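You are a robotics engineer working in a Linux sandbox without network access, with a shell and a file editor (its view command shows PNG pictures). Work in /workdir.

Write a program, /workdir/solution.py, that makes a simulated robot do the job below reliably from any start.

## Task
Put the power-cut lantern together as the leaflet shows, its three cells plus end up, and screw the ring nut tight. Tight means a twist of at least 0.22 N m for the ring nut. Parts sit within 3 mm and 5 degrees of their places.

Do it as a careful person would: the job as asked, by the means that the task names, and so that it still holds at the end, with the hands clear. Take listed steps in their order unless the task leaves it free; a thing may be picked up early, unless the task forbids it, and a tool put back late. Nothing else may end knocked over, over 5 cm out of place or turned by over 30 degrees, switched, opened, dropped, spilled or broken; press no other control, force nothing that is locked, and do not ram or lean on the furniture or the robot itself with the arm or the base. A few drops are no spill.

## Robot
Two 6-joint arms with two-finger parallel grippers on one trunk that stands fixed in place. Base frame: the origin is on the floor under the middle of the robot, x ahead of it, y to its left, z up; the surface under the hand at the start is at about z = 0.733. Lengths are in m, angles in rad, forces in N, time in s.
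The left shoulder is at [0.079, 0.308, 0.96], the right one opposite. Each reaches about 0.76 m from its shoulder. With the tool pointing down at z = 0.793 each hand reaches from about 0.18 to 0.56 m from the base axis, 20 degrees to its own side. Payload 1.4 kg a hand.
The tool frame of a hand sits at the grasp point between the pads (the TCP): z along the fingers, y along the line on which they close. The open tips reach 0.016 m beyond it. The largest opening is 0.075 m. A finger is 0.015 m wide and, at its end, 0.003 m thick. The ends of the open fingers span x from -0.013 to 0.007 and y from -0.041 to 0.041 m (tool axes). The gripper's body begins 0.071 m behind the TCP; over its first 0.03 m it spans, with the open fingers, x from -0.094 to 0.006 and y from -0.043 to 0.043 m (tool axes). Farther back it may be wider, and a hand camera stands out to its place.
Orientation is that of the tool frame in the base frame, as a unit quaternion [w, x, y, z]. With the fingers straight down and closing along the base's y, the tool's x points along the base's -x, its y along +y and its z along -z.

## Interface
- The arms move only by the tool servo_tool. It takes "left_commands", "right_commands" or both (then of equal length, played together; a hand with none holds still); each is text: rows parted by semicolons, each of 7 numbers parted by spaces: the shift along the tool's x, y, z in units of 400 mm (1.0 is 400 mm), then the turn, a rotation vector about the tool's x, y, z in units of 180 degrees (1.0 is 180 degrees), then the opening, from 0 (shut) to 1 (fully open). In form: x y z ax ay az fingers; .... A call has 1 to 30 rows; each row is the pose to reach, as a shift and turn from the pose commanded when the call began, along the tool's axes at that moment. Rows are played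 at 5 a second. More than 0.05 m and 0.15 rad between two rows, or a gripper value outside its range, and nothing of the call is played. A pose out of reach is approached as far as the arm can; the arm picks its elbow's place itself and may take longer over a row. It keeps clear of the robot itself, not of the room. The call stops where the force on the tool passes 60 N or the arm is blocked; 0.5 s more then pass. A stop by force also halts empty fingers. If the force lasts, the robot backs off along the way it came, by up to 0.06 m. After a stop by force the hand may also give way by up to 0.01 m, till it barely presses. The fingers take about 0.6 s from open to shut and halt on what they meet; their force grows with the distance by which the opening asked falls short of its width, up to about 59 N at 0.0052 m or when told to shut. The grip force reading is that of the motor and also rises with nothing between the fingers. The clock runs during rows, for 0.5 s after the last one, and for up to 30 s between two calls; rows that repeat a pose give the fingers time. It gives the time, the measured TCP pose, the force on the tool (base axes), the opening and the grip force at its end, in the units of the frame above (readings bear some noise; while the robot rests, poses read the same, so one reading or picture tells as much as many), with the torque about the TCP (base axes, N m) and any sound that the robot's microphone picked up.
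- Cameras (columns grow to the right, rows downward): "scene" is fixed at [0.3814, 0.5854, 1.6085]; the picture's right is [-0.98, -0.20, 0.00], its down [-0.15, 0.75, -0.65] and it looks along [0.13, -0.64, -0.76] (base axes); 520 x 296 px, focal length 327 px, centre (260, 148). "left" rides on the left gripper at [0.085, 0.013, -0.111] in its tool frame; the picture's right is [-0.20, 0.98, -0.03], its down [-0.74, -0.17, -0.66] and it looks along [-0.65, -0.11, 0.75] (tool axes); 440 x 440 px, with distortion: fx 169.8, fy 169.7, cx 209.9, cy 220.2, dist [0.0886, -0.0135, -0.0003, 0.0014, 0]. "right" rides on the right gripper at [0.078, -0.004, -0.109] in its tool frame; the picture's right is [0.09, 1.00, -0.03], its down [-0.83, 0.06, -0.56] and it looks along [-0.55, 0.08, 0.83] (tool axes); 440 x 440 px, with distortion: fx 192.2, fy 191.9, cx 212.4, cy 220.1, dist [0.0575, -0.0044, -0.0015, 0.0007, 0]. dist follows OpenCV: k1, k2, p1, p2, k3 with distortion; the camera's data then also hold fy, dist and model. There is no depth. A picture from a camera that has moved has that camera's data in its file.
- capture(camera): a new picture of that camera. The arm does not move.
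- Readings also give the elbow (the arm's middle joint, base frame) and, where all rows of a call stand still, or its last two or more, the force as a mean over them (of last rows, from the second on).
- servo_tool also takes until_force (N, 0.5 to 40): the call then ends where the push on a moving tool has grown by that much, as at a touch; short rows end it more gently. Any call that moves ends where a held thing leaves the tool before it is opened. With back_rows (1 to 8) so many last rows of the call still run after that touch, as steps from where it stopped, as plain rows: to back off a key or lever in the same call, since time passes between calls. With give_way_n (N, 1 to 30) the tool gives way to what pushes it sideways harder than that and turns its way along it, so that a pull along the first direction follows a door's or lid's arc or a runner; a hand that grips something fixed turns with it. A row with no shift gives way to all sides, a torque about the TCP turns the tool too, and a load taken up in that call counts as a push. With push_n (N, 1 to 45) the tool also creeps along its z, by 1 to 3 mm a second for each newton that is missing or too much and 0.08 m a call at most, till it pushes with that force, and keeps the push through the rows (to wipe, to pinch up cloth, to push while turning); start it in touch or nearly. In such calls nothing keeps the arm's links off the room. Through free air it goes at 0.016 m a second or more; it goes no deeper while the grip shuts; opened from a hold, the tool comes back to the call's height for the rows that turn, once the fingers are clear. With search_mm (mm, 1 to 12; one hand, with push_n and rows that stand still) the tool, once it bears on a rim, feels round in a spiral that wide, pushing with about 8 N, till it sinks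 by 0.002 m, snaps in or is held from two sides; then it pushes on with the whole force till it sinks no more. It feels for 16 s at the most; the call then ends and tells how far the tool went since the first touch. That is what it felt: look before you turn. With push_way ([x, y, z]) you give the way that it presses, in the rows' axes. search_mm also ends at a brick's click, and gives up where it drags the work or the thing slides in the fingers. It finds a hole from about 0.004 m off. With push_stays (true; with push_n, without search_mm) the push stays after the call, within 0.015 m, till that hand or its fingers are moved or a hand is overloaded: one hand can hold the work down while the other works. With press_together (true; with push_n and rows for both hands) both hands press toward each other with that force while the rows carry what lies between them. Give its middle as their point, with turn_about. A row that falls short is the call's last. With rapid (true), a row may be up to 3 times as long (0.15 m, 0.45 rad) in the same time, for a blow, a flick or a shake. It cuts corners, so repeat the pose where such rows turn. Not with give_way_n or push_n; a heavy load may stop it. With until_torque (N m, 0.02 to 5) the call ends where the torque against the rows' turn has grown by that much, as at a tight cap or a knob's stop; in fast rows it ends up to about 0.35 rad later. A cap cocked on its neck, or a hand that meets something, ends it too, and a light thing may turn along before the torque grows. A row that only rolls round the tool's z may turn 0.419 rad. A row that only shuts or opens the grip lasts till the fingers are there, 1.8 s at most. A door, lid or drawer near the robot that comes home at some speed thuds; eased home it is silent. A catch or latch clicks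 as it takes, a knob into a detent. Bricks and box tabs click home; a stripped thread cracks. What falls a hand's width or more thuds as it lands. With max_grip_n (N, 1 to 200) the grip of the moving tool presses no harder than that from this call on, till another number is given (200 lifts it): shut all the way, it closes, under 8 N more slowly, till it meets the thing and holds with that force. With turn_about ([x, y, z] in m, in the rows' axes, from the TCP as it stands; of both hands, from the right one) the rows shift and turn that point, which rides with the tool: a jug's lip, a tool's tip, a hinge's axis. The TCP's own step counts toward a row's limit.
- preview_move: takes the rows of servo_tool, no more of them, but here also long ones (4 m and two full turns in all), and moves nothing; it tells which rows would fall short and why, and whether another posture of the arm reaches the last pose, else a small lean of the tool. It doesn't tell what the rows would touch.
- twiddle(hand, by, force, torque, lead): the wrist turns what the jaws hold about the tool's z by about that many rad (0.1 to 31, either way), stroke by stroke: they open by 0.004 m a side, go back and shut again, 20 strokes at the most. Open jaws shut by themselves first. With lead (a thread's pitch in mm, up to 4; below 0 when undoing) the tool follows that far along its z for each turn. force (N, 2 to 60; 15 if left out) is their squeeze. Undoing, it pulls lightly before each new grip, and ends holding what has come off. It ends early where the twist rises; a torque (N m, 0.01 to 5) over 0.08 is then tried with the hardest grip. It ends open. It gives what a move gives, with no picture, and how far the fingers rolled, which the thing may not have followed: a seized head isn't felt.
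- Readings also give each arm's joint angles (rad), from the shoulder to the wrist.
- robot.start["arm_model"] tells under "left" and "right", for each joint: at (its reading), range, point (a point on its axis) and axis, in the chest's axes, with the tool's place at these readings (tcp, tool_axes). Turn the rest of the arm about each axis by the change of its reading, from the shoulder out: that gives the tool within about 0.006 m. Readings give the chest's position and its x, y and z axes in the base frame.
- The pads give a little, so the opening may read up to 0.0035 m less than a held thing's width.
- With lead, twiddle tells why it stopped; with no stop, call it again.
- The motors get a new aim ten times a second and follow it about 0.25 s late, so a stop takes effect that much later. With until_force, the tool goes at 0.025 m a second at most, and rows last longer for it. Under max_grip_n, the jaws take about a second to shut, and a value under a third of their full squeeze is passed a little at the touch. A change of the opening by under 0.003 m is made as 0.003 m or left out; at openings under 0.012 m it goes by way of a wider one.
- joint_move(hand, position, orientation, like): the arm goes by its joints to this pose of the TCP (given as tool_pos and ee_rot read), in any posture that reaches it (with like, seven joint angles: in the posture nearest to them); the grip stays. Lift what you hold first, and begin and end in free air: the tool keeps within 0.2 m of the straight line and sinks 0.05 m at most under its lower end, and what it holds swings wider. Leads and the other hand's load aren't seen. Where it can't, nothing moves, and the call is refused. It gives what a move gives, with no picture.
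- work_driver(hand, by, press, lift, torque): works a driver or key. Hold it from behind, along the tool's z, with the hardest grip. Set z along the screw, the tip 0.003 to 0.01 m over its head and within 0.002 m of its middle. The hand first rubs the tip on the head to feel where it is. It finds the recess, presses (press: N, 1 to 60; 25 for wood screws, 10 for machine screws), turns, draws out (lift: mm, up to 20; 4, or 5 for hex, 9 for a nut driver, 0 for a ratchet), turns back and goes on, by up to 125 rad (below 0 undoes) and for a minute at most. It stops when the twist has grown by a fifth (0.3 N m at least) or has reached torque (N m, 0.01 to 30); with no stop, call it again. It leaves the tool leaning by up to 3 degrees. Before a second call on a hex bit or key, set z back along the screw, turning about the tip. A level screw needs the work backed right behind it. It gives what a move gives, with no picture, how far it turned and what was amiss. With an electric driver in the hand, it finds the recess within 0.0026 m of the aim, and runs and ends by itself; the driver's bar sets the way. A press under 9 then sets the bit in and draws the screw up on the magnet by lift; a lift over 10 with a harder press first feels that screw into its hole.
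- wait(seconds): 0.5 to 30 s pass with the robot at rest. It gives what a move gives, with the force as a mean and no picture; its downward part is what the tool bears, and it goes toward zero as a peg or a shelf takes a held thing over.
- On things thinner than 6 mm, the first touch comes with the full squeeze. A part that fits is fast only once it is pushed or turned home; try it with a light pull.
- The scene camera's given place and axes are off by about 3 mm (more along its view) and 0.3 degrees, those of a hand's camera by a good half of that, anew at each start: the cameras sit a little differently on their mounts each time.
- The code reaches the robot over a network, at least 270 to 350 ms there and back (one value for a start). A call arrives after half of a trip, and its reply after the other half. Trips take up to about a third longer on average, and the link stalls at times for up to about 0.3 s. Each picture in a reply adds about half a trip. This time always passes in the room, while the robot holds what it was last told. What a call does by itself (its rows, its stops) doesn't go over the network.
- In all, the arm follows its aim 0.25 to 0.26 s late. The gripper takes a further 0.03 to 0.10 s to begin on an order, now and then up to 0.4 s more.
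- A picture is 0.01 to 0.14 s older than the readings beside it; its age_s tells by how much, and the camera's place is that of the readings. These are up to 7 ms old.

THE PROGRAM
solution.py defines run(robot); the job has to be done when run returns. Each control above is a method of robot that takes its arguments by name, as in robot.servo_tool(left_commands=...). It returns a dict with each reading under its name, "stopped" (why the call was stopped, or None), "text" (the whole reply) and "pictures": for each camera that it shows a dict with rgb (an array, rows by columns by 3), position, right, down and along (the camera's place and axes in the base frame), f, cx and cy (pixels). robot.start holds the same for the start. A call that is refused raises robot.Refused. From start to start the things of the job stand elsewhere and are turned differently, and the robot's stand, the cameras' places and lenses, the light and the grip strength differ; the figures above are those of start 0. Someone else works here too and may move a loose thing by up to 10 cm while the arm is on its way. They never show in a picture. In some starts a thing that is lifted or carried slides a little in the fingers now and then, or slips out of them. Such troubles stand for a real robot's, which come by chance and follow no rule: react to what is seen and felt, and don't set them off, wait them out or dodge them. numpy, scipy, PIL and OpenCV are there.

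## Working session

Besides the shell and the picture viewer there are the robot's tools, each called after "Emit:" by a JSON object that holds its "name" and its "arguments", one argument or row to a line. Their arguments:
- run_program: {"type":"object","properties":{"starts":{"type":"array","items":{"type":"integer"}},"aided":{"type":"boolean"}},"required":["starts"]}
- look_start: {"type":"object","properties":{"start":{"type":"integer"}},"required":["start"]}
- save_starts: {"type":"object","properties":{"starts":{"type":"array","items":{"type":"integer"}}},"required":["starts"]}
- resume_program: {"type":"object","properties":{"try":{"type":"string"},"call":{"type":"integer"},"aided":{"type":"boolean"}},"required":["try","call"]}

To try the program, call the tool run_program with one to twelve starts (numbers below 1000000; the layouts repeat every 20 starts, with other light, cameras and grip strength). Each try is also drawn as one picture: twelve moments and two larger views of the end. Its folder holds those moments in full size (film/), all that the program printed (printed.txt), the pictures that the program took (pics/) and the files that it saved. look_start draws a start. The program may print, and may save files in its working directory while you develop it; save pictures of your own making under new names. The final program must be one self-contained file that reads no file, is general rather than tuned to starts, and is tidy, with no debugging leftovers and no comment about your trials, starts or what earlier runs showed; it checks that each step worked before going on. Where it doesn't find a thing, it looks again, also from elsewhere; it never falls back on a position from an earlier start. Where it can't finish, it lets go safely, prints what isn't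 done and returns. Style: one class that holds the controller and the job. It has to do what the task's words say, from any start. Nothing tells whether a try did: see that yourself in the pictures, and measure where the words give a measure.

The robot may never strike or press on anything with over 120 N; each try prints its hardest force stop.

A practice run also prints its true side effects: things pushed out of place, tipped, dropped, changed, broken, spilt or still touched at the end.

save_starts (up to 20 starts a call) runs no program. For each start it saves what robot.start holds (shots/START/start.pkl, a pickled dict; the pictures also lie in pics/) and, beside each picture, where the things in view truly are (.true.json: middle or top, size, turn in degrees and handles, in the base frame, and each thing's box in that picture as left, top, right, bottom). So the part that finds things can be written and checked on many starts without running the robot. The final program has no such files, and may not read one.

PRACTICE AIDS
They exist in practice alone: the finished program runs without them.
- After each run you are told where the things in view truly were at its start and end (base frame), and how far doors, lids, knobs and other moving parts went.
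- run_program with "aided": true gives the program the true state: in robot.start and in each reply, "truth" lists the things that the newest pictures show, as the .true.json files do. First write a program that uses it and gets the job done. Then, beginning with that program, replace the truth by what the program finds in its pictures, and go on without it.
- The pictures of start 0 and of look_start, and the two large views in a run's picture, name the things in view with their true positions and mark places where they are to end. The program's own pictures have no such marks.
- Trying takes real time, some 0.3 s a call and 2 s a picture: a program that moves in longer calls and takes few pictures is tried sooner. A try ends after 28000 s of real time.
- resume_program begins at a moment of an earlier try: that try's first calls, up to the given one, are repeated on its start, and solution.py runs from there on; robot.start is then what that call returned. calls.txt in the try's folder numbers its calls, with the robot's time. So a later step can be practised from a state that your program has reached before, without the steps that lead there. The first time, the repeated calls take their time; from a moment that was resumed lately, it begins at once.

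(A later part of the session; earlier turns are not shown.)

Emit:
{"name": "run_program", "arguments": {
  "starts": [63,68,69,70,67,64,52,54,55,56,57,58],
  "aided": true
}}

```text
start 63: the program ran to its end; ended at 1154 s after 426 calls; force stops 0; side effects: none; picture: runs/034_start63/film.png
truly, at the start (base frame, m): lantern base middle [0.65, -0.084, 0.812], turned 132.0 degrees; dry cell middle [0.445, -0.18, 0.751], turned 128.0 degrees; dry cell middle [0.354, -0.009, 0.751], turned 35.0 degrees; dry cell middle [0.617, -0.337, 0.751], turned 33.0 degrees; battery housing middle [0.472, 0.02, 0.759], turned -78.0 degrees; light tower middle [0.69, -0.183, 0.745], turned -34.0 degrees; lantern globe middle [0.482, 0.129, 0.754], turned -153.0 degrees; lantern hood middle [0.688, -0.434, 0.734], turned 12.0 degrees; ring nut middle [0.538, -0.146, 0.734], turned -31.0 degrees
truly, at the end (base frame, m): lantern base middle [0.357, 0.1, 0.812], turned -145.0 degrees; battery housing middle [0.357, 0.1, 0.775], turned -79.0 degrees; light tower middle [0.357, 0.1, 0.839], turned -4.0 degrees; lantern globe middle [0.357, 0.099, 0.836], turned -158.0 degrees; lantern hood middle [0.357, 0.1, 0.878], turned 71.0 degrees; ring nut middle [0.357, 0.1, 0.911], turned -143.0 degrees
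A step went wrong: test drop of the cell.
A step went wrong: test drag of the cell.
A step went wrong: the right arm finds no free way.
A step went wrong: the right arm finds no free way.
The lantern is put together and its nut is tight.
real 1828 s

start 68: the program ran to its end; ended at 524 s after 151 calls; force stops 0; side effects: none; picture: runs/034_start68/film.png
truly, at the start (base frame, m): lantern base middle [0.486, -0.035, 0.818], turned -53.0 degrees; dry cell middle [0.642, 0.105, 0.757], turned -63.0 degrees; dry cell middle [0.44, 0.203, 0.757], turned -156.0 degrees; dry cell middle [0.52, 0.184, 0.757], turned 4.0 degrees; battery housing middle [0.468, 0.29, 0.765], turned -106.0 degrees; light tower middle [0.512, -0.167, 0.751], turned -20.0 degrees; lantern globe middle [0.704, 0.047, 0.76], turned -95.0 degrees; lantern hood middle [0.694, -0.097, 0.74], turned 29.0 degrees; ring nut middle [0.464, -0.185, 0.74], turned -11.0 degrees
truly, at the end (base frame, m): lantern base middle [0.472, 0.081, 0.818], turned -48.0 degrees; dry cell middle [0.582, 0.03, 0.743], turned 5.0 degrees; dry cell middle [0.446, 0.089, 0.773], turned 171.0 degrees; dry cell middle [0.492, 0.098, 0.773], turned -102.0 degrees; battery housing middle [0.468, 0.29, 0.765], turned -106.0 degrees; light tower middle [0.512, -0.167, 0.751], turned -20.0 degrees; lantern globe middle [0.704, 0.047, 0.76], turned -95.0 degrees; lantern hood middle [0.694, -0.097, 0.74], turned 29.0 degrees; ring nut middle [0.464, -0.185, 0.74], turned -11.0 degrees
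A step went wrong: the cell isn't where it was.
A step went wrong: test drop of the cell.
A step went wrong: the cell is out of reach.
A step went wrong: the cell is out of reach.
A step went wrong: the cell is out of reach.
A step went wrong: the cell is out of reach.
A step went wrong: the cell is out of reach.
Not done: fitting the cell, fitting the housing, fitting the tower, fitting the globe, fitting the hood, fitting the nut, tightening the nut.
real 1157 s

start 69: the program ran to its end; ended at 1518 s after 321 calls; force stops 0; side effects: ln cell1 on the floor; picture: runs/034_start69/film.png
truly, at the start (base frame, m): lantern base middle [0.646, -0.01, 0.829], turned 111.0 degrees; dry cell middle [0.435, -0.008, 0.767], turned 116.0 degrees; dry cell middle [0.641, -0.315, 0.767], turned -7.0 degrees; dry cell middle [0.365, 0.033, 0.767], turned -44.0 degrees; battery housing middle [0.501, 0.144, 0.776], turned -94.0 degrees; light tower middle [0.496, -0.104, 0.762], turned 93.0 degrees; lantern globe middle [0.421, 0.312, 0.771], turned 17.0 degrees; lantern hood middle [0.759, -0.175, 0.751], turned -16.0 degrees; ring nut middle [0.461, -0.129, 0.751], turned 113.0 degrees
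truly, at the end (base frame, m): lantern base middle [0.363, 0.139, 0.829], turned 119.0 degrees; dry cell middle [0.386, 0.124, 0.783], turned -162.0 degrees; dry cell middle [0.473, -0.325, 0.023], turned -63.0 degrees; dry cell middle [0.339, 0.126, 0.783], turned -55.0 degrees; battery housing middle [0.501, 0.144, 0.776], turned -94.0 degrees; light tower middle [0.496, -0.104, 0.762], turned 93.0 degrees; lantern globe middle [0.421, 0.312, 0.771], turned 17.0 degrees; lantern hood middle [0.759, -0.175, 0.751], turned -16.0 degrees; ring nut middle [0.461, -0.129, 0.751], turned 113.0 degrees
A step went wrong: test drop of the cell.
A step went wrong: the cell is nowhere to be seen.
A step went wrong: the cell is nowhere to be seen.
A step went wrong: the cell is nowhere to be seen.
A step went wrong: the cell is nowhere to be seen.
A step went wrong: the cell is nowhere to be seen.
A step went wrong: the cell is nowhere to be seen.
A step went wrong: the cell is nowhere to be seen.
A step went wrong: the cell is nowhere to be seen.
Not done: fitting the cell, fitting the housing, fitting the tower, fitting the globe, fitting the hood, fitting the nut, tightening the nut.
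real 2321 s

start 70: the program ran to its end; ended at 677 s after 188 calls; force stops 0; side effects: none; picture: runs/034_start70/film.png
truly, at the start (base frame, m): lantern base middle [0.597, 0.088, 0.816], turned 139.0 degrees; dry cell middle [0.406, 0.019, 0.755], turned 14.0 degrees; dry cell middle [0.514, -0.104, 0.755], turned -52.0 degrees; dry cell middle [0.678, -0.226, 0.755], turned -106.0 degrees; battery housing middle [0.489, 0.233, 0.763], turned 149.0 degrees; light tower middle [0.358, 0.198, 0.749], turned 178.0 degrees; lantern globe middle [0.294, 0.063, 0.758], turned -155.0 degrees; lantern hood middle [0.669, -0.078, 0.738], turned -14.0 degrees; ring nut middle [0.565, -0.193, 0.738], turned 114.0 degrees
truly, at the end (base frame, m): lantern base middle [0.435, 0.045, 0.816], turned 13.0 degrees; dry cell middle [0.462, 0.037, 0.771], turned 162.0 degrees; dry cell middle [0.429, 0.073, 0.771], turned -84.0 degrees; dry cell middle [0.812, -0.198, 0.741], turned -48.0 degrees; battery housing middle [0.489, 0.233, 0.763], turned 149.0 degrees; light tower middle [0.358, 0.198, 0.749], turned 178.0 degrees; lantern globe middle [0.294, 0.063, 0.758], turned -155.0 degrees; lantern hood middle [0.669, -0.078, 0.738], turned -14.0 degrees; ring nut middle [0.565, -0.193, 0.738], turned 114.0 degrees
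A step went wrong: the cell isn't where it was.
A step went wrong: test drop of the cell.
A step went wrong: the cell is nowhere to be seen.
A step went wrong: the cell is out of reach.
A step went wrong: the cell is out of reach.
A step went wrong: the cell is out of reach.
A step went wrong: the cell is out of reach.
A step went wrong: the cell is out of reach.
A step went wrong: the cell is out of reach.
A step went wrong: the cell is out of reach.
Not done: fitting the cell, fitting the housing, fitting the tower, fitting the globe, fitting the hood, fitting the nut, tightening the nut.
real 1387 s

start 67: the program ran to its end; ended at 1284 s after 436 calls; force stops 0; side effects: none; picture: runs/034_start67/film.png
truly, at the start (base frame, m): lantern base middle [0.518, 0.05, 0.822], turned 50.0 degrees; dry cell middle [0.429, -0.118, 0.761], turned 168.0 degrees; dry cell middle [0.355, 0.26, 0.761], turned -62.0 degrees; dry cell middle [0.492, -0.128, 0.761], turned 96.0 degrees; battery housing middle [0.545, 0.335, 0.769], turned -171.0 degrees; light tower middle [0.572, 0.189, 0.755], turned 142.0 degrees; lantern globe middle [0.555, -0.205, 0.764], turned 72.0 degrees; lantern hood middle [0.676, -0.147, 0.744], turned -11.0 degrees; ring nut middle [0.681, 0.073, 0.744], turned -7.0 degrees
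truly, at the end (base frame, m): lantern base middle [0.391, 0.06, 0.822], turned -32.0 degrees; battery housing middle [0.392, 0.06, 0.785], turned 153.0 degrees; light tower middle [0.392, 0.06, 0.849], turned 117.0 degrees; lantern globe middle [0.392, 0.06, 0.846], turned 137.0 degrees; lantern hood middle [0.391, 0.06, 0.888], turned 18.0 degrees; ring nut middle [0.391, 0.06, 0.921], turned -105.0 degrees
A step went wrong: test drop of the globe.
A step went wrong: test drag of the nut.
A step went wrong: a pose is beyond the left arm's reach.
The lantern is put together and its nut is tight.
real 2405 s

start 64: the program ran to its end; ended at 1352 s after 439 calls; force stops 0; side effects: none; picture: runs/034_start64/film.png
truly, at the start (base frame, m): lantern base middle [0.568, -0.028, 0.82], turned -97.0 degrees; dry cell middle [0.469, 0.011, 0.758], turned -123.0 degrees; dry cell middle [0.441, -0.112, 0.758], turned 158.0 degrees; dry cell middle [0.381, -0.28, 0.758], turned -84.0 degrees; battery housing middle [0.489, 0.131, 0.767], turned -171.0 degrees; light tower middle [0.425, -0.048, 0.753], turned 147.0 degrees; lantern globe middle [0.325, 0.247, 0.762], turned 16.0 degrees; lantern hood middle [0.611, -0.311, 0.742], turned 89.0 degrees; ring nut middle [0.594, -0.202, 0.742], turned 34.0 degrees
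truly, at the end (base frame, m): lantern base middle [0.36, 0.084, 0.82], turned -26.0 degrees; battery housing middle [0.36, 0.084, 0.783], turned 143.0 degrees; light tower middle [0.36, 0.084, 0.847], turned 156.0 degrees; lantern globe middle [0.36, 0.084, 0.844], turned 16.0 degrees; lantern hood middle [0.359, 0.084, 0.886], turned 133.0 degrees; ring nut middle [0.36, 0.084, 0.918], turned -134.0 degrees
A step went wrong: stopped in row 8 (right hand): the held thing left the tool; the commanded pose is now the measured one.
A step went wrong: test drop of the tower.
A step went wrong: test drag of the nut.
The lantern is put together and its nut is tight.
real 2641 s

start 52: the program ran to its end; ended at 392 s after 116 calls; force stops 0; side effects: none; picture: runs/034_start52/film.png
truly, at the start (base frame, m): lantern base middle [0.425, -0.02, 0.816], turned -92.0 degrees; dry cell middle [0.446, 0.221, 0.755], turned 2.0 degrees; dry cell middle [0.486, 0.178, 0.755], turned 162.0 degrees; dry cell middle [0.558, 0.364, 0.755], turned -132.0 degrees; battery housing middle [0.605, 0.124, 0.763], turned -25.0 degrees; light tower middle [0.187, -0.14, 0.749], turned -116.0 degrees; lantern globe middle [0.308, 0.116, 0.758], turned -96.0 degrees; lantern hood middle [0.342, -0.196, 0.738], turned -96.0 degrees; ring nut middle [0.496, -0.23, 0.738], turned -44.0 degrees; leaflet middle [0.753, -0.101, 0.857], turned -122.0 degrees
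truly, at the end (base frame, m): lantern base middle [0.438, -0.03, 0.816], turned -92.0 degrees; dry cell middle [0.448, 0.069, 0.755], turned 142.0 degrees; dry cell middle [0.486, 0.178, 0.755], turned 162.0 degrees; dry cell middle [0.558, 0.364, 0.755], turned -132.0 degrees; battery housing middle [0.605, 0.124, 0.763], turned -25.0 degrees; light tower middle [0.187, -0.14, 0.749], turned -116.0 degrees; lantern globe middle [0.308, 0.116, 0.758], turned -96.0 degrees; lantern hood middle [0.342, -0.196, 0.738], turned -96.0 degrees; ring nut middle [0.496, -0.23, 0.738], turned -44.0 degrees
A step went wrong: the base isn't where it was.
A step went wrong: the base is nowhere to be seen.
A step went wrong: the base is nowhere to be seen.
A step went wrong: the base is nowhere to be seen.
A step went wrong: the base is nowhere to be seen.
A step went wrong: the base is nowhere to be seen.
A step went wrong: the base is nowhere to be seen.
Not done: fitting the cell, fitting the cell, fitting the cell, fitting the housing, fitting the tower, fitting the globe, fitting the hood, fitting the nut, tightening the nut.
real 801 s

start 54: the program ran to its end; ended at 1173 s after 420 calls; force stops 0; side effects: none; picture: runs/034_start54/film.png
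truly, at the start (base frame, m): lantern base middle [0.567, -0.018, 0.817], turned -177.0 degrees; dry cell middle [0.411, -0.077, 0.755], turned 12.0 degrees; dry cell middle [0.427, 0.306, 0.755], turned 38.0 degrees; dry cell middle [0.443, -0.224, 0.755], turned -61.0 degrees; battery housing middle [0.531, 0.143, 0.764], turned -88.0 degrees; light tower middle [0.396, 0.166, 0.75], turned -38.0 degrees; lantern globe middle [0.357, -0.143, 0.759], turned -143.0 degrees; lantern hood middle [0.561, -0.21, 0.739], turned -146.0 degrees; ring nut middle [0.465, -0.298, 0.739], turned 63.0 degrees
truly, at the end (base frame, m): lantern base middle [0.433, 0.034, 0.817], turned -165.0 degrees; battery housing middle [0.433, 0.034, 0.78], turned -94.0 degrees; light tower middle [0.433, 0.034, 0.844], turned 162.0 degrees; lantern globe middle [0.434, 0.033, 0.841], turned -132.0 degrees; lantern hood middle [0.433, 0.034, 0.883], turned -115.0 degrees; ring nut middle [0.433, 0.034, 0.915], turned 173.0 degrees
A step went wrong: test drop of the tower.
The lantern is put together and its nut is tight.
real 2387 s

start 55: the program ran to its end; ended at 1144 s after 405 calls; force stops 0; side effects: none; picture: runs/034_start55/film.png
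truly, at the start (base frame, m): lantern base middle [0.63, -0.027, 0.814], turned -89.0 degrees; dry cell middle [0.445, -0.318, 0.752], turned -5.0 degrees; dry cell middle [0.471, 0.098, 0.752], turned -92.0 degrees; dry cell middle [0.517, -0.44, 0.752], turned -34.0 degrees; battery housing middle [0.401, -0.068, 0.761], turned -163.0 degrees; light tower middle [0.39, 0.22, 0.747], turned -50.0 degrees; lantern globe middle [0.409, -0.176, 0.756], turned -158.0 degrees; lantern hood middle [0.589, -0.25, 0.736], turned 153.0 degrees; ring nut middle [0.609, -0.377, 0.736], turned -139.0 degrees
truly, at the end (base frame, m): lantern base middle [0.359, 0.128, 0.814], turned -16.0 degrees; battery housing middle [0.359, 0.129, 0.777], turned -80.0 degrees; light tower middle [0.359, 0.128, 0.841], turned -31.0 degrees; lantern globe middle [0.359, 0.128, 0.838], turned -70.0 degrees; lantern hood middle [0.359, 0.128, 0.88], turned -161.0 degrees; ring nut middle [0.359, 0.128, 0.912], turned -99.0 degrees
A step went wrong: test drop of the globe.
A step went wrong: the hood isn't where it was.
The lantern is put together and its nut is tight.
real 2181 s

start 56: the program ran to its end; ended at 1333 s after 465 calls; force stops 0; side effects: none; picture: runs/034_start56/film.png
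truly, at the start (base frame, m): lantern base middle [0.475, 0.075, 0.818], turned 22.0 degrees; dry cell middle [0.544, -0.075, 0.757], turned 17.0 degrees; dry cell middle [0.629, 0.261, 0.757], turned 116.0 degrees; dry cell middle [0.398, 0.447, 0.757], turned 31.0 degrees; battery housing middle [0.529, 0.361, 0.765], turned -73.0 degrees; light tower middle [0.459, 0.262, 0.751], turned -120.0 degrees; lantern globe middle [0.521, -0.141, 0.76], turned -24.0 degrees; lantern hood middle [0.662, 0.003, 0.74], turned 54.0 degrees; ring nut middle [0.476, -0.047, 0.74], turned 11.0 degrees
truly, at the end (base frame, m): lantern base middle [0.474, 0.077, 0.818], turned -49.0 degrees; battery housing middle [0.474, 0.078, 0.781], turned -106.0 degrees; light tower middle [0.474, 0.078, 0.845], turned -144.0 degrees; lantern globe middle [0.474, 0.078, 0.842], turned -13.0 degrees; lantern hood middle [0.474, 0.077, 0.884], turned 59.0 degrees; ring nut middle [0.474, 0.077, 0.917], turned 99.0 degrees
A step went wrong: stopped in row 7 (left hand): the held thing left the tool; the commanded pose is now the measured one.
A step went wrong: test drop of the tower.
The lantern is put together and its nut is tight.
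real 2419 s

start 57: the program ran to its end; ended at 1052 s after 387 calls; force stops 0; side effects: none; picture: runs/034_start57/film.png
truly, at the start (base frame, m): lantern base middle [0.546, -0.157, 0.831], turned -26.0 degrees; dry cell middle [0.55, -0.057, 0.77], turned -158.0 degrees; dry cell middle [0.413, 0.225, 0.77], turned 58.0 degrees; dry cell middle [0.693, 0.023, 0.77], turned 127.0 degrees; battery housing middle [0.596, 0.063, 0.778], turned 86.0 degrees; light tower middle [0.487, 0.276, 0.764], turned 176.0 degrees; lantern globe middle [0.482, 0.127, 0.773], turned 13.0 degrees; lantern hood middle [0.439, 0.023, 0.753], turned -71.0 degrees; ring nut middle [0.457, -0.084, 0.753], turned 69.0 degrees
truly, at the end (base frame, m): lantern base middle [0.468, -0.198, 0.831], turned -25.0 degrees; battery housing middle [0.467, -0.198, 0.794], turned 51.0 degrees; light tower middle [0.467, -0.198, 0.858], turned 103.0 degrees; lantern globe middle [0.468, -0.198, 0.855], turned -6.0 degrees; lantern hood middle [0.467, -0.198, 0.897], turned -119.0 degrees; ring nut middle [0.468, -0.198, 0.93], turned 103.0 degrees
A step went wrong: test drop of the hood.
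The lantern is put together and its nut is tight.
real 1738 s

start 58: the program ran to its end; ended at 1157 s after 422 calls; force stops 0; side effects: none; picture: runs/034_start58/film.png
truly, at the start (base frame, m): lantern base middle [0.686, -0.015, 0.822], turned 73.0 degrees; dry cell middle [0.488, -0.359, 0.761], turned 87.0 degrees; dry cell middle [0.476, -0.035, 0.761], turned 131.0 degrees; dry cell middle [0.553, 0.17, 0.761], turned -159.0 degrees; battery housing middle [0.724, 0.151, 0.769], turned -158.0 degrees; light tower middle [0.506, -0.197, 0.755], turned 47.0 degrees; lantern globe middle [0.525, -0.29, 0.764], turned 103.0 degrees; lantern hood middle [0.643, -0.284, 0.744], turned 53.0 degrees; ring nut middle [0.413, -0.171, 0.744], turned 139.0 degrees
truly, at the end (base frame, m): lantern base middle [0.418, -0.29, 0.822], turned -2.0 degrees; battery housing middle [0.418, -0.29, 0.785], turned 151.0 degrees; light tower middle [0.418, -0.29, 0.849], turned 70.0 degrees; lantern globe middle [0.419, -0.289, 0.846], turned 65.0 degrees; lantern hood middle [0.418, -0.29, 0.888], turned 14.0 degrees; ring nut middle [0.418, -0.29, 0.921], turned -85.0 degrees
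A step went wrong: test drop of the housing.
A step went wrong: the nut isn't where it was.
The lantern is put together and its nut is tight.
real 1916 s
```

```bash
cd /workdir; ls src dev; wc -l src/*.py; cat dev/build.sh; cat solution.py
```

```text
dev:
__pycache__
aud.py
aud2.py
bare
bl.py
bl2.py
build.sh
cal1.py
cal10.py
cal2.pkl
cal2.py
cal3.py
cal4.pkl
cal4.py
cal5.py
cal6.py
cal7.py
cal8.py
cal9.pkl
cal9.py
calposes.pkl
calposes.py
dr.py
ed.py
ex1.py
ex2.py
fr.py
gs.py
job.py
job0.py
kin.py
kin2.py
lay.py
lg.sh
lib.py
lk.py
mock.py
mont.py
off.py
off0.py
plot.py
rec.py
replay.py
sim.py
t1.py
t10.py
t11.py
t12.py
t13.py
t14.py
t15.py
t16.py
t17.py
t18.py
t19.py
t2.py
t20.py
t21.py
t22.py
t23.py
t24.py
t25.py
t26.py
t27.py
t28.py
t29.py
t3.py
t30.py
t31.py
t32.py
t33.py
t4.py
t5.py
t6.py
t7.py
t8.py
t9.py
tr.py
truth.py
vote.py
vshow.py
wt.py

src:
00_head.py
10_math.py
20_init.py
30_kin.py
35_motion.py
40_shapes.py
50_vision.py
55_search.py
58_look.py
60_plan.py
70_handle.py
80_nut.py
90_main.py
   143 src/00_head.py
    77 src/10_math.py
   137 src/20_init.py
    80 src/30_kin.py
   107 src/35_motion.py
   112 src/40_shapes.py
   145 src/50_vision.py
   183 src/55_search.py
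   150 src/58_look.py
   243 src/60_plan.py
   226 src/70_handle.py
    83 src/80_nut.py
   118 src/90_main.py
  1804 total
#!/bin/bash
cd /workdir; cat src/*.py > dev/job.py; python3 -m py_compile dev/job.py
import sys; sys.path.insert(0,'/workdir/dev')
from ex2 import go
P={63:'cell:far dragcell:1',68:'cell:far',69:'cell:far dragcell:1',70:'cell:far dragnut:1',67:'dragnut:1 globe:lay',64:'dragnut:1 tower:lay',
   52:'globe:lay',54:'tower:lay',55:'globe:lay',56:'tower:lay',57:'hood:lay',58:'housing:lay'}
def run(robot): go(robot,P,3300)
```

```bash
cd /workdir; cut -c1-220 runs/034_start52/log.txt | head -120; ls runs/034_start52 | head -30
```

```text
#0 t0 STEP
#1 t4 l travel first_survey miss 0.0 -0.7 0.9 lift 0.00 w 75.1 Fz 2 Mz 0.02 
#2 t8 r travel first_survey miss -0.1 -1.6 0.5 lift 0.00 w 75.1 Fz 2 Mz -0.06 
#3 t8 look scene fix 0.0 0.0 0.0   [  ] 
#3 t8 search housing False 0.57 [0.6067 0.1428 0.768 ] [0. 0. 1.]
#3 t8 search base False 0.44 [ 0.4312 -0.0025  0.753 ] [0. 0. 1.]
#3 t8 search hood False 0.61 [ 0.3493 -0.1707  0.745 ] [0. 0. 1.]
#3 t8 search cell False 0.57 [0.5602 0.3783 0.763 ] [0. 0. 1.]
#3 t8 search cell False 0.55 [0.4503 0.2375 0.763 ] [0. 0. 1.]
#3 t8 search cell False 0.53 [0.4904 0.1941 0.763 ] [0. 0. 1.]
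#4 t12 l travel look_about miss -0.2 1.7 0.3 lift 0.00 w 75.1 Fz 2 Mz 0.01 
#5 t12 look left fix -2.4 12.7 1.7   [ ba57 ]  CATCH table 
#6 t15 r travel look_about miss -1.2 0.5 -1.2 lift 0.00 w 75.1 Fz 2 Mz 0.02 
#7 t15 look right fix 7.6 4.1 6.4   [ ba61 ]  CATCH table 
#8 t20 l travel look_about miss 1.3 -0.0 -0.0 lift 0.00 w 75.1 Fz -2 Mz -0.05 
#9 t20 look left fix 3.1 1.3 2.1   [ ba76 ]  CATCH table 
#10 t24 r travel look_about miss 0.8 0.5 -0.4 lift 0.00 w 75.1 Fz -1 Mz 0.08 
#11 t24 look right fix -0.9 4.5 -0.3   [ ba79 ]  CATCH table 
#12 t31 l travel look_about miss -0.2 1.7 -1.4 lift 0.00 w 75.1 Fz -3 Mz -0.04 
#13 t31 look left fix 0.7 3.5 -0.2   [ ba59 ] 
#14 t37 r travel look_about miss -0.1 0.1 -1.0 lift 0.00 w 75.1 Fz -3 Mz -0.03 
#15 t37 look right fix 2.1 -0.3 0.9   [ ba60 ] 
#15 t37 search nut False 0.28 [ 0.4959 -0.2108  0.7338] [0. 0. 1.]
#15 t37 search nut True 0.43 [ 0.495  -0.2108  0.7399] [ 0.7447 -0.6674  0.    ]
#15 t37 search tower False 0.40 [ 0.1916 -0.1287  0.7508] [0. 0. 1.]
#15 t37 search globe False 0.42 [0.3135 0.1287 0.7598] [0. 0. 1.]
#16 t62 l travel look_about miss -1.7 1.7 -0.5 lift 0.00 w 75.1 Fz 2 Mz -0.07 
#17 t62 look left fix 1.4 -1.9 0.0   [ ba78 ] 
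#18 t70 r travel look_about miss 1.1 0.3 0.8 lift 0.00 w 75.1 Fz 2 Mz 0.05 
#19 t70 look right fix -2.9 1.8 0.2   [ ba75 ]  CATCH table 
#19 t70 PICK cell left angle 55 [0.4501 0.2348 0.7558]
#20 t76 r travel park miss -1.2 -0.9 0.2 lift 0.00 w 75.1 Fz 1 Mz -0.06 
#21 t82 l travel pick miss 3.9 1.0 1.3 lift 0.00 w 55.1 Fz 2 Mz -0.05 
#22 t82 look left fix 5.9 -0.5 2.1   [ ce*73 ba75 ]  CATCH table 
#23 t86 l slide pick miss 1.6 0.6 0.4 lift 0.00 w 55.1 Fz 1 Mz -0.05 
#24 t86 look left fix -0.3 -0.2 -0.4   [ ce*77 ba79 ] 
#25 t89 l slide settle miss -0.4 -0.4 1.0 lift 0.00 w 55.1 Fz 2 Mz -0.05 
#26 t91 grip 32.0
#27 t94 l hoist pick miss 2.5 0.5 1.8 lift 1.00 w 32.0 Fz 0 Mz -0.01 
#28 t94 look left fix -0.0 0.2 0.2   [ ce*78 ba78 ] 
#28 t94 INSERT cell left
#31 t113 l travel bring miss 4.0 0.2 17.9 lift 1.00 w 32.0 Fz 3 Mz 0.01  rel 6.6 -0.4 98.2 tilt -3.4 -0.1
#32 t113 look left fix 0.3 2.7 -0.5  rel 0.1 4.4 97.4 tilt -3.7 -0.3  true -18 10 105 [ ce*68 ba*41 ]  CATCH table  CATCH base 9 6 -0/0 0 18 m0.82 m1.09
#33 t120 r travel watch miss 1.3 0.8 1.2 lift 0.00 w 75.1 Fz 2 Mz -0.06  rel 0.2 4.5 97.4 tilt -3.6 -0.4
#34 t120 look right fix 2.5 2.0 0.1  rel 0.3 4.3 98.1 tilt -3.7 -0.4  true -18 10 105 [ ba*31 ]  CATCH base -5 -1 2/-0 0 1 m0.31 m0.28
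#35 t123 l slide lower miss -0.6 0.1 7.7 lift 0.05 w 32.0 Fz 5 Mz -0.03  rel 0.3 1.4 81.6 tilt -1.1 -1.6
#36 t126 l slide lower miss 1.3 -0.5 9.1 lift 0.05 w 32.0 Fz 6 Mz -0.05  rel 2.2 -0.3 58.8 tilt -1.1 -0.2
#37 t129 l slide lower miss 3.7 -0.0 19.0 lift 0.05 w 32.0 Fz 10 Mz -0.10  rel 6.8 -1.0 44.5 tilt -3.8 1.0
#39 t139 l feel lower miss 2.8 -5.0 18.0 lift 0.05 w 32.0 Fz 10 Mz -0.07  rel 3.3 -7.5 39.1 tilt -0.6 2.9
#40 t139 look right fix -0.4 -0.0 0.2  rel 14.3 -0.5 42.5 tilt -12.9 -4.7  true -29 26 55 [ ba*22 ]  CATCH cell -1 -15 2/-12 0 0 m0.21 m0.22
#40 t139 MISHAP the base isn't where it was advance > insert > thread > check
#41 t141 grip 32.0
#42 t144 l hoist recover miss -1.5 1.1 3.4 lift 1.00 w 32.0 Fz 7 Mz -0.04 
#43 t144 look left fix -0.0 1.3 -1.3   [ ce*83 ba19 ] 
#44 t146 STEP
#44 t146 SURVEY [('base', 3)] []
#45 t152 r travel look_about miss 1.1 -0.8 3.6 lift 0.00 w 75.1 Fz 2 Mz -0.01 
#46 t152 look right fix 0.2 0.1 1.0   [ ba19 ] 
#47 t152 look scene fix -0.2 1.2 0.7   [ ba22 to33 ] 
#48 t158 r travel look_about miss 0.7 1.9 1.3 lift 0.00 w 75.1 Fz 2 Mz 0.06 
#49 t158 look right fix -0.3 0.9 0.7   [  ] 
#49 t158 search base False 0.09 [ 0.4376 -0.0415  0.746 ] [0. 0. 1.]
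#50 t168 r travel look_about miss 1.4 -1.5 0.7 lift 0.00 w 75.1 Fz -3 Mz -0.02 
#51 t168 look right fix 0.8 -0.5 0.1   [  ] 
#51 t168 search base False 0.12 [ 0.4518 -0.0036  0.746 ] [0. 0. 1.]
#51 t168 search base False 0.13 [ 0.4528 -0.003   0.746 ] [0. 0. 1.]
#51 t168 search base False 0.13 [ 0.4517 -0.0011  0.746 ] [0. 0. 1.]
#51 t168 MISHAP the base is nowhere to be seen advance > survey
#52 t183 grip 32.0
#53 t185 l hoist recover miss -4.0 2.2 0.8 lift 1.00 w 32.0 Fz 5 Mz -0.07 
#54 t185 look left fix 0.0 0.2 -0.4   [ ce*83 ] 
#55 t187 STEP
#55 t187 SURVEY [] ['base']
#56 t191 r travel look_about miss -0.3 0.4 2.7 lift 0.00 w 75.1 Fz 3 Mz 0.07 
#57 t191 look right fix -0.5 -0.1 1.9   [  ] 
#58 t191 look scene fix -0.1 0.4 0.1   [ to33 ] 
#58 t191 search base False 0.12 [ 0.442  -0.0433  0.7461] [0. 0. 1.]
#59 t200 r travel look_about miss -1.3 -2.5 -0.9 lift 0.00 w 75.1 Fz 0 Mz -0.04 
#60 t200 look right fix -0.4 -0.2 -0.0   [  ] 
#60 t200 search base False 0.13 [ 0.4498 -0.0093  0.7461] [0. 0. 1.]
#61 t211 r travel look_about miss -0.5 0.2 -1.0 lift 0.00 w 75.1 Fz 1 Mz 0.09 
#62 t211 look right fix -0.9 0.4 0.6   [  ] 
#62 t211 search base False 0.13 [ 0.4502 -0.0107  0.7461] [0. 0. 1.]
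#62 t211 search base False 0.13 [ 0.4502 -0.0095  0.7461] [0. 0. 1.]
#62 t211 MISHAP the base is nowhere to be seen advance > survey
#63 t220 grip 32.0
#64 t223 l hoist recover miss -5.1 3.7 -9.0 lift 1.00 w 32.0 Fz 2 Mz -0.02 
#65 t227 l hoist recover miss 1.8 3.7 11.2 lift 2.48 w 32.0 Fz 2 Mz -0.06 
#66 t227 look left fix 0.0 0.6 0.0   [ ce*87 ] 
#67 t228 STEP
#67 t228 SURVEY [] ['base']
#68 t234 r travel look_about miss 0.9 -1.3 0.9 lift 0.00 w 75.1 Fz 3 Mz -0.09 
#69 t234 look right fix -0.6 0.3 0.3   [  ] 
#70 t234 look scene fix -0.1 0.3 0.0   [ to29 ] 
#70 t234 search base False 0.17 [ 0.4447 -0.0156  0.7462] [0. 0. 1.]
#71 t242 r travel look_about miss -0.2 -1.2 -0.1 lift 0.00 w 75.1 Fz -4 Mz -0.02 
#72 t242 look right fix 1.3 0.2 -0.4   [  ] 
#72 t242 search base False 0.17 [ 0.4454 -0.0121  0.7462] [0. 0. 1.]
#72 t242 search base False 0.18 [ 0.4456 -0.0125  0.7462] [0. 0. 1.]
#72 t242 search base False 0.18 [ 0.4447 -0.0141  0.7462] [0. 0. 1.]
#72 t242 MISHAP the base is nowhere to be seen advance > survey
#73 t254 grip 32.0
#74 t257 l hoist recover miss -2.7 2.4 0.5 lift 1.00 w 32.0 Fz 3 Mz -0.11 
#75 t257 look left fix -0.3 -0.9 -0.5   [ ce*86 ] 
#76 t259 STEP
#76 t259 SURVEY [] ['base']
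#77 t263 r travel look_about miss 1.8 -0.5 1.3 lift 0.00 w 75.1 Fz 2 Mz 0.08 
#78 t263 look right fix 0.3 0.6 0.4   [  ] 
#79 t263 look scene fix -0.1 0.2 0.0   [ to31 ] 
#79 t263 search base False 0.16 [ 0.4403 -0.0155  0.7463] [0. 0. 1.]
#80 t271 r travel look_about miss 0.8 0.1 -0.2 lift 0.00 w 75.1 Fz -3 Mz -0.06 
#81 t271 look right fix 0.5 -0.4 -0.1   [  ] 
#81 t271 search base False 0.18 [ 0.4426 -0.0163  0.7463] [0. 0. 1.]
#81 t271 search base False 0.18 [ 0.4432 -0.0162  0.7463] [0. 0. 1.]
#81 t271 search base False 0.18 [ 0.4428 -0.0164  0.7463] [0. 0. 1.]
#81 t271 MISHAP the base is nowhere to be seen advance > survey
#82 t286 grip 32.0
#83 t289 l hoist recover miss -1.5 2.6 -0.5 lift 1.00 w 32.0 Fz 1 Mz -0.06 
#84 t289 look left fix -0.2 0.2 -0.3   [ ce*86 ] 
#85 t290 STEP
calls.txt
film
film.png
log.txt
look003.pkl
look005.pkl
look007.pkl
look009.pkl
look011.pkl
look013.pkl
look015.pkl
look017.pkl
look019.pkl
look022.pkl
look024.pkl
look028.pkl
look032.pkl
look034.pkl
look040.pkl
look043.pkl
look046.pkl
look047.pkl
look049.pkl
look051.pkl
look054.pkl
look057.pkl
look058.pkl
look060.pkl
look062.pkl
look066.pkl
```

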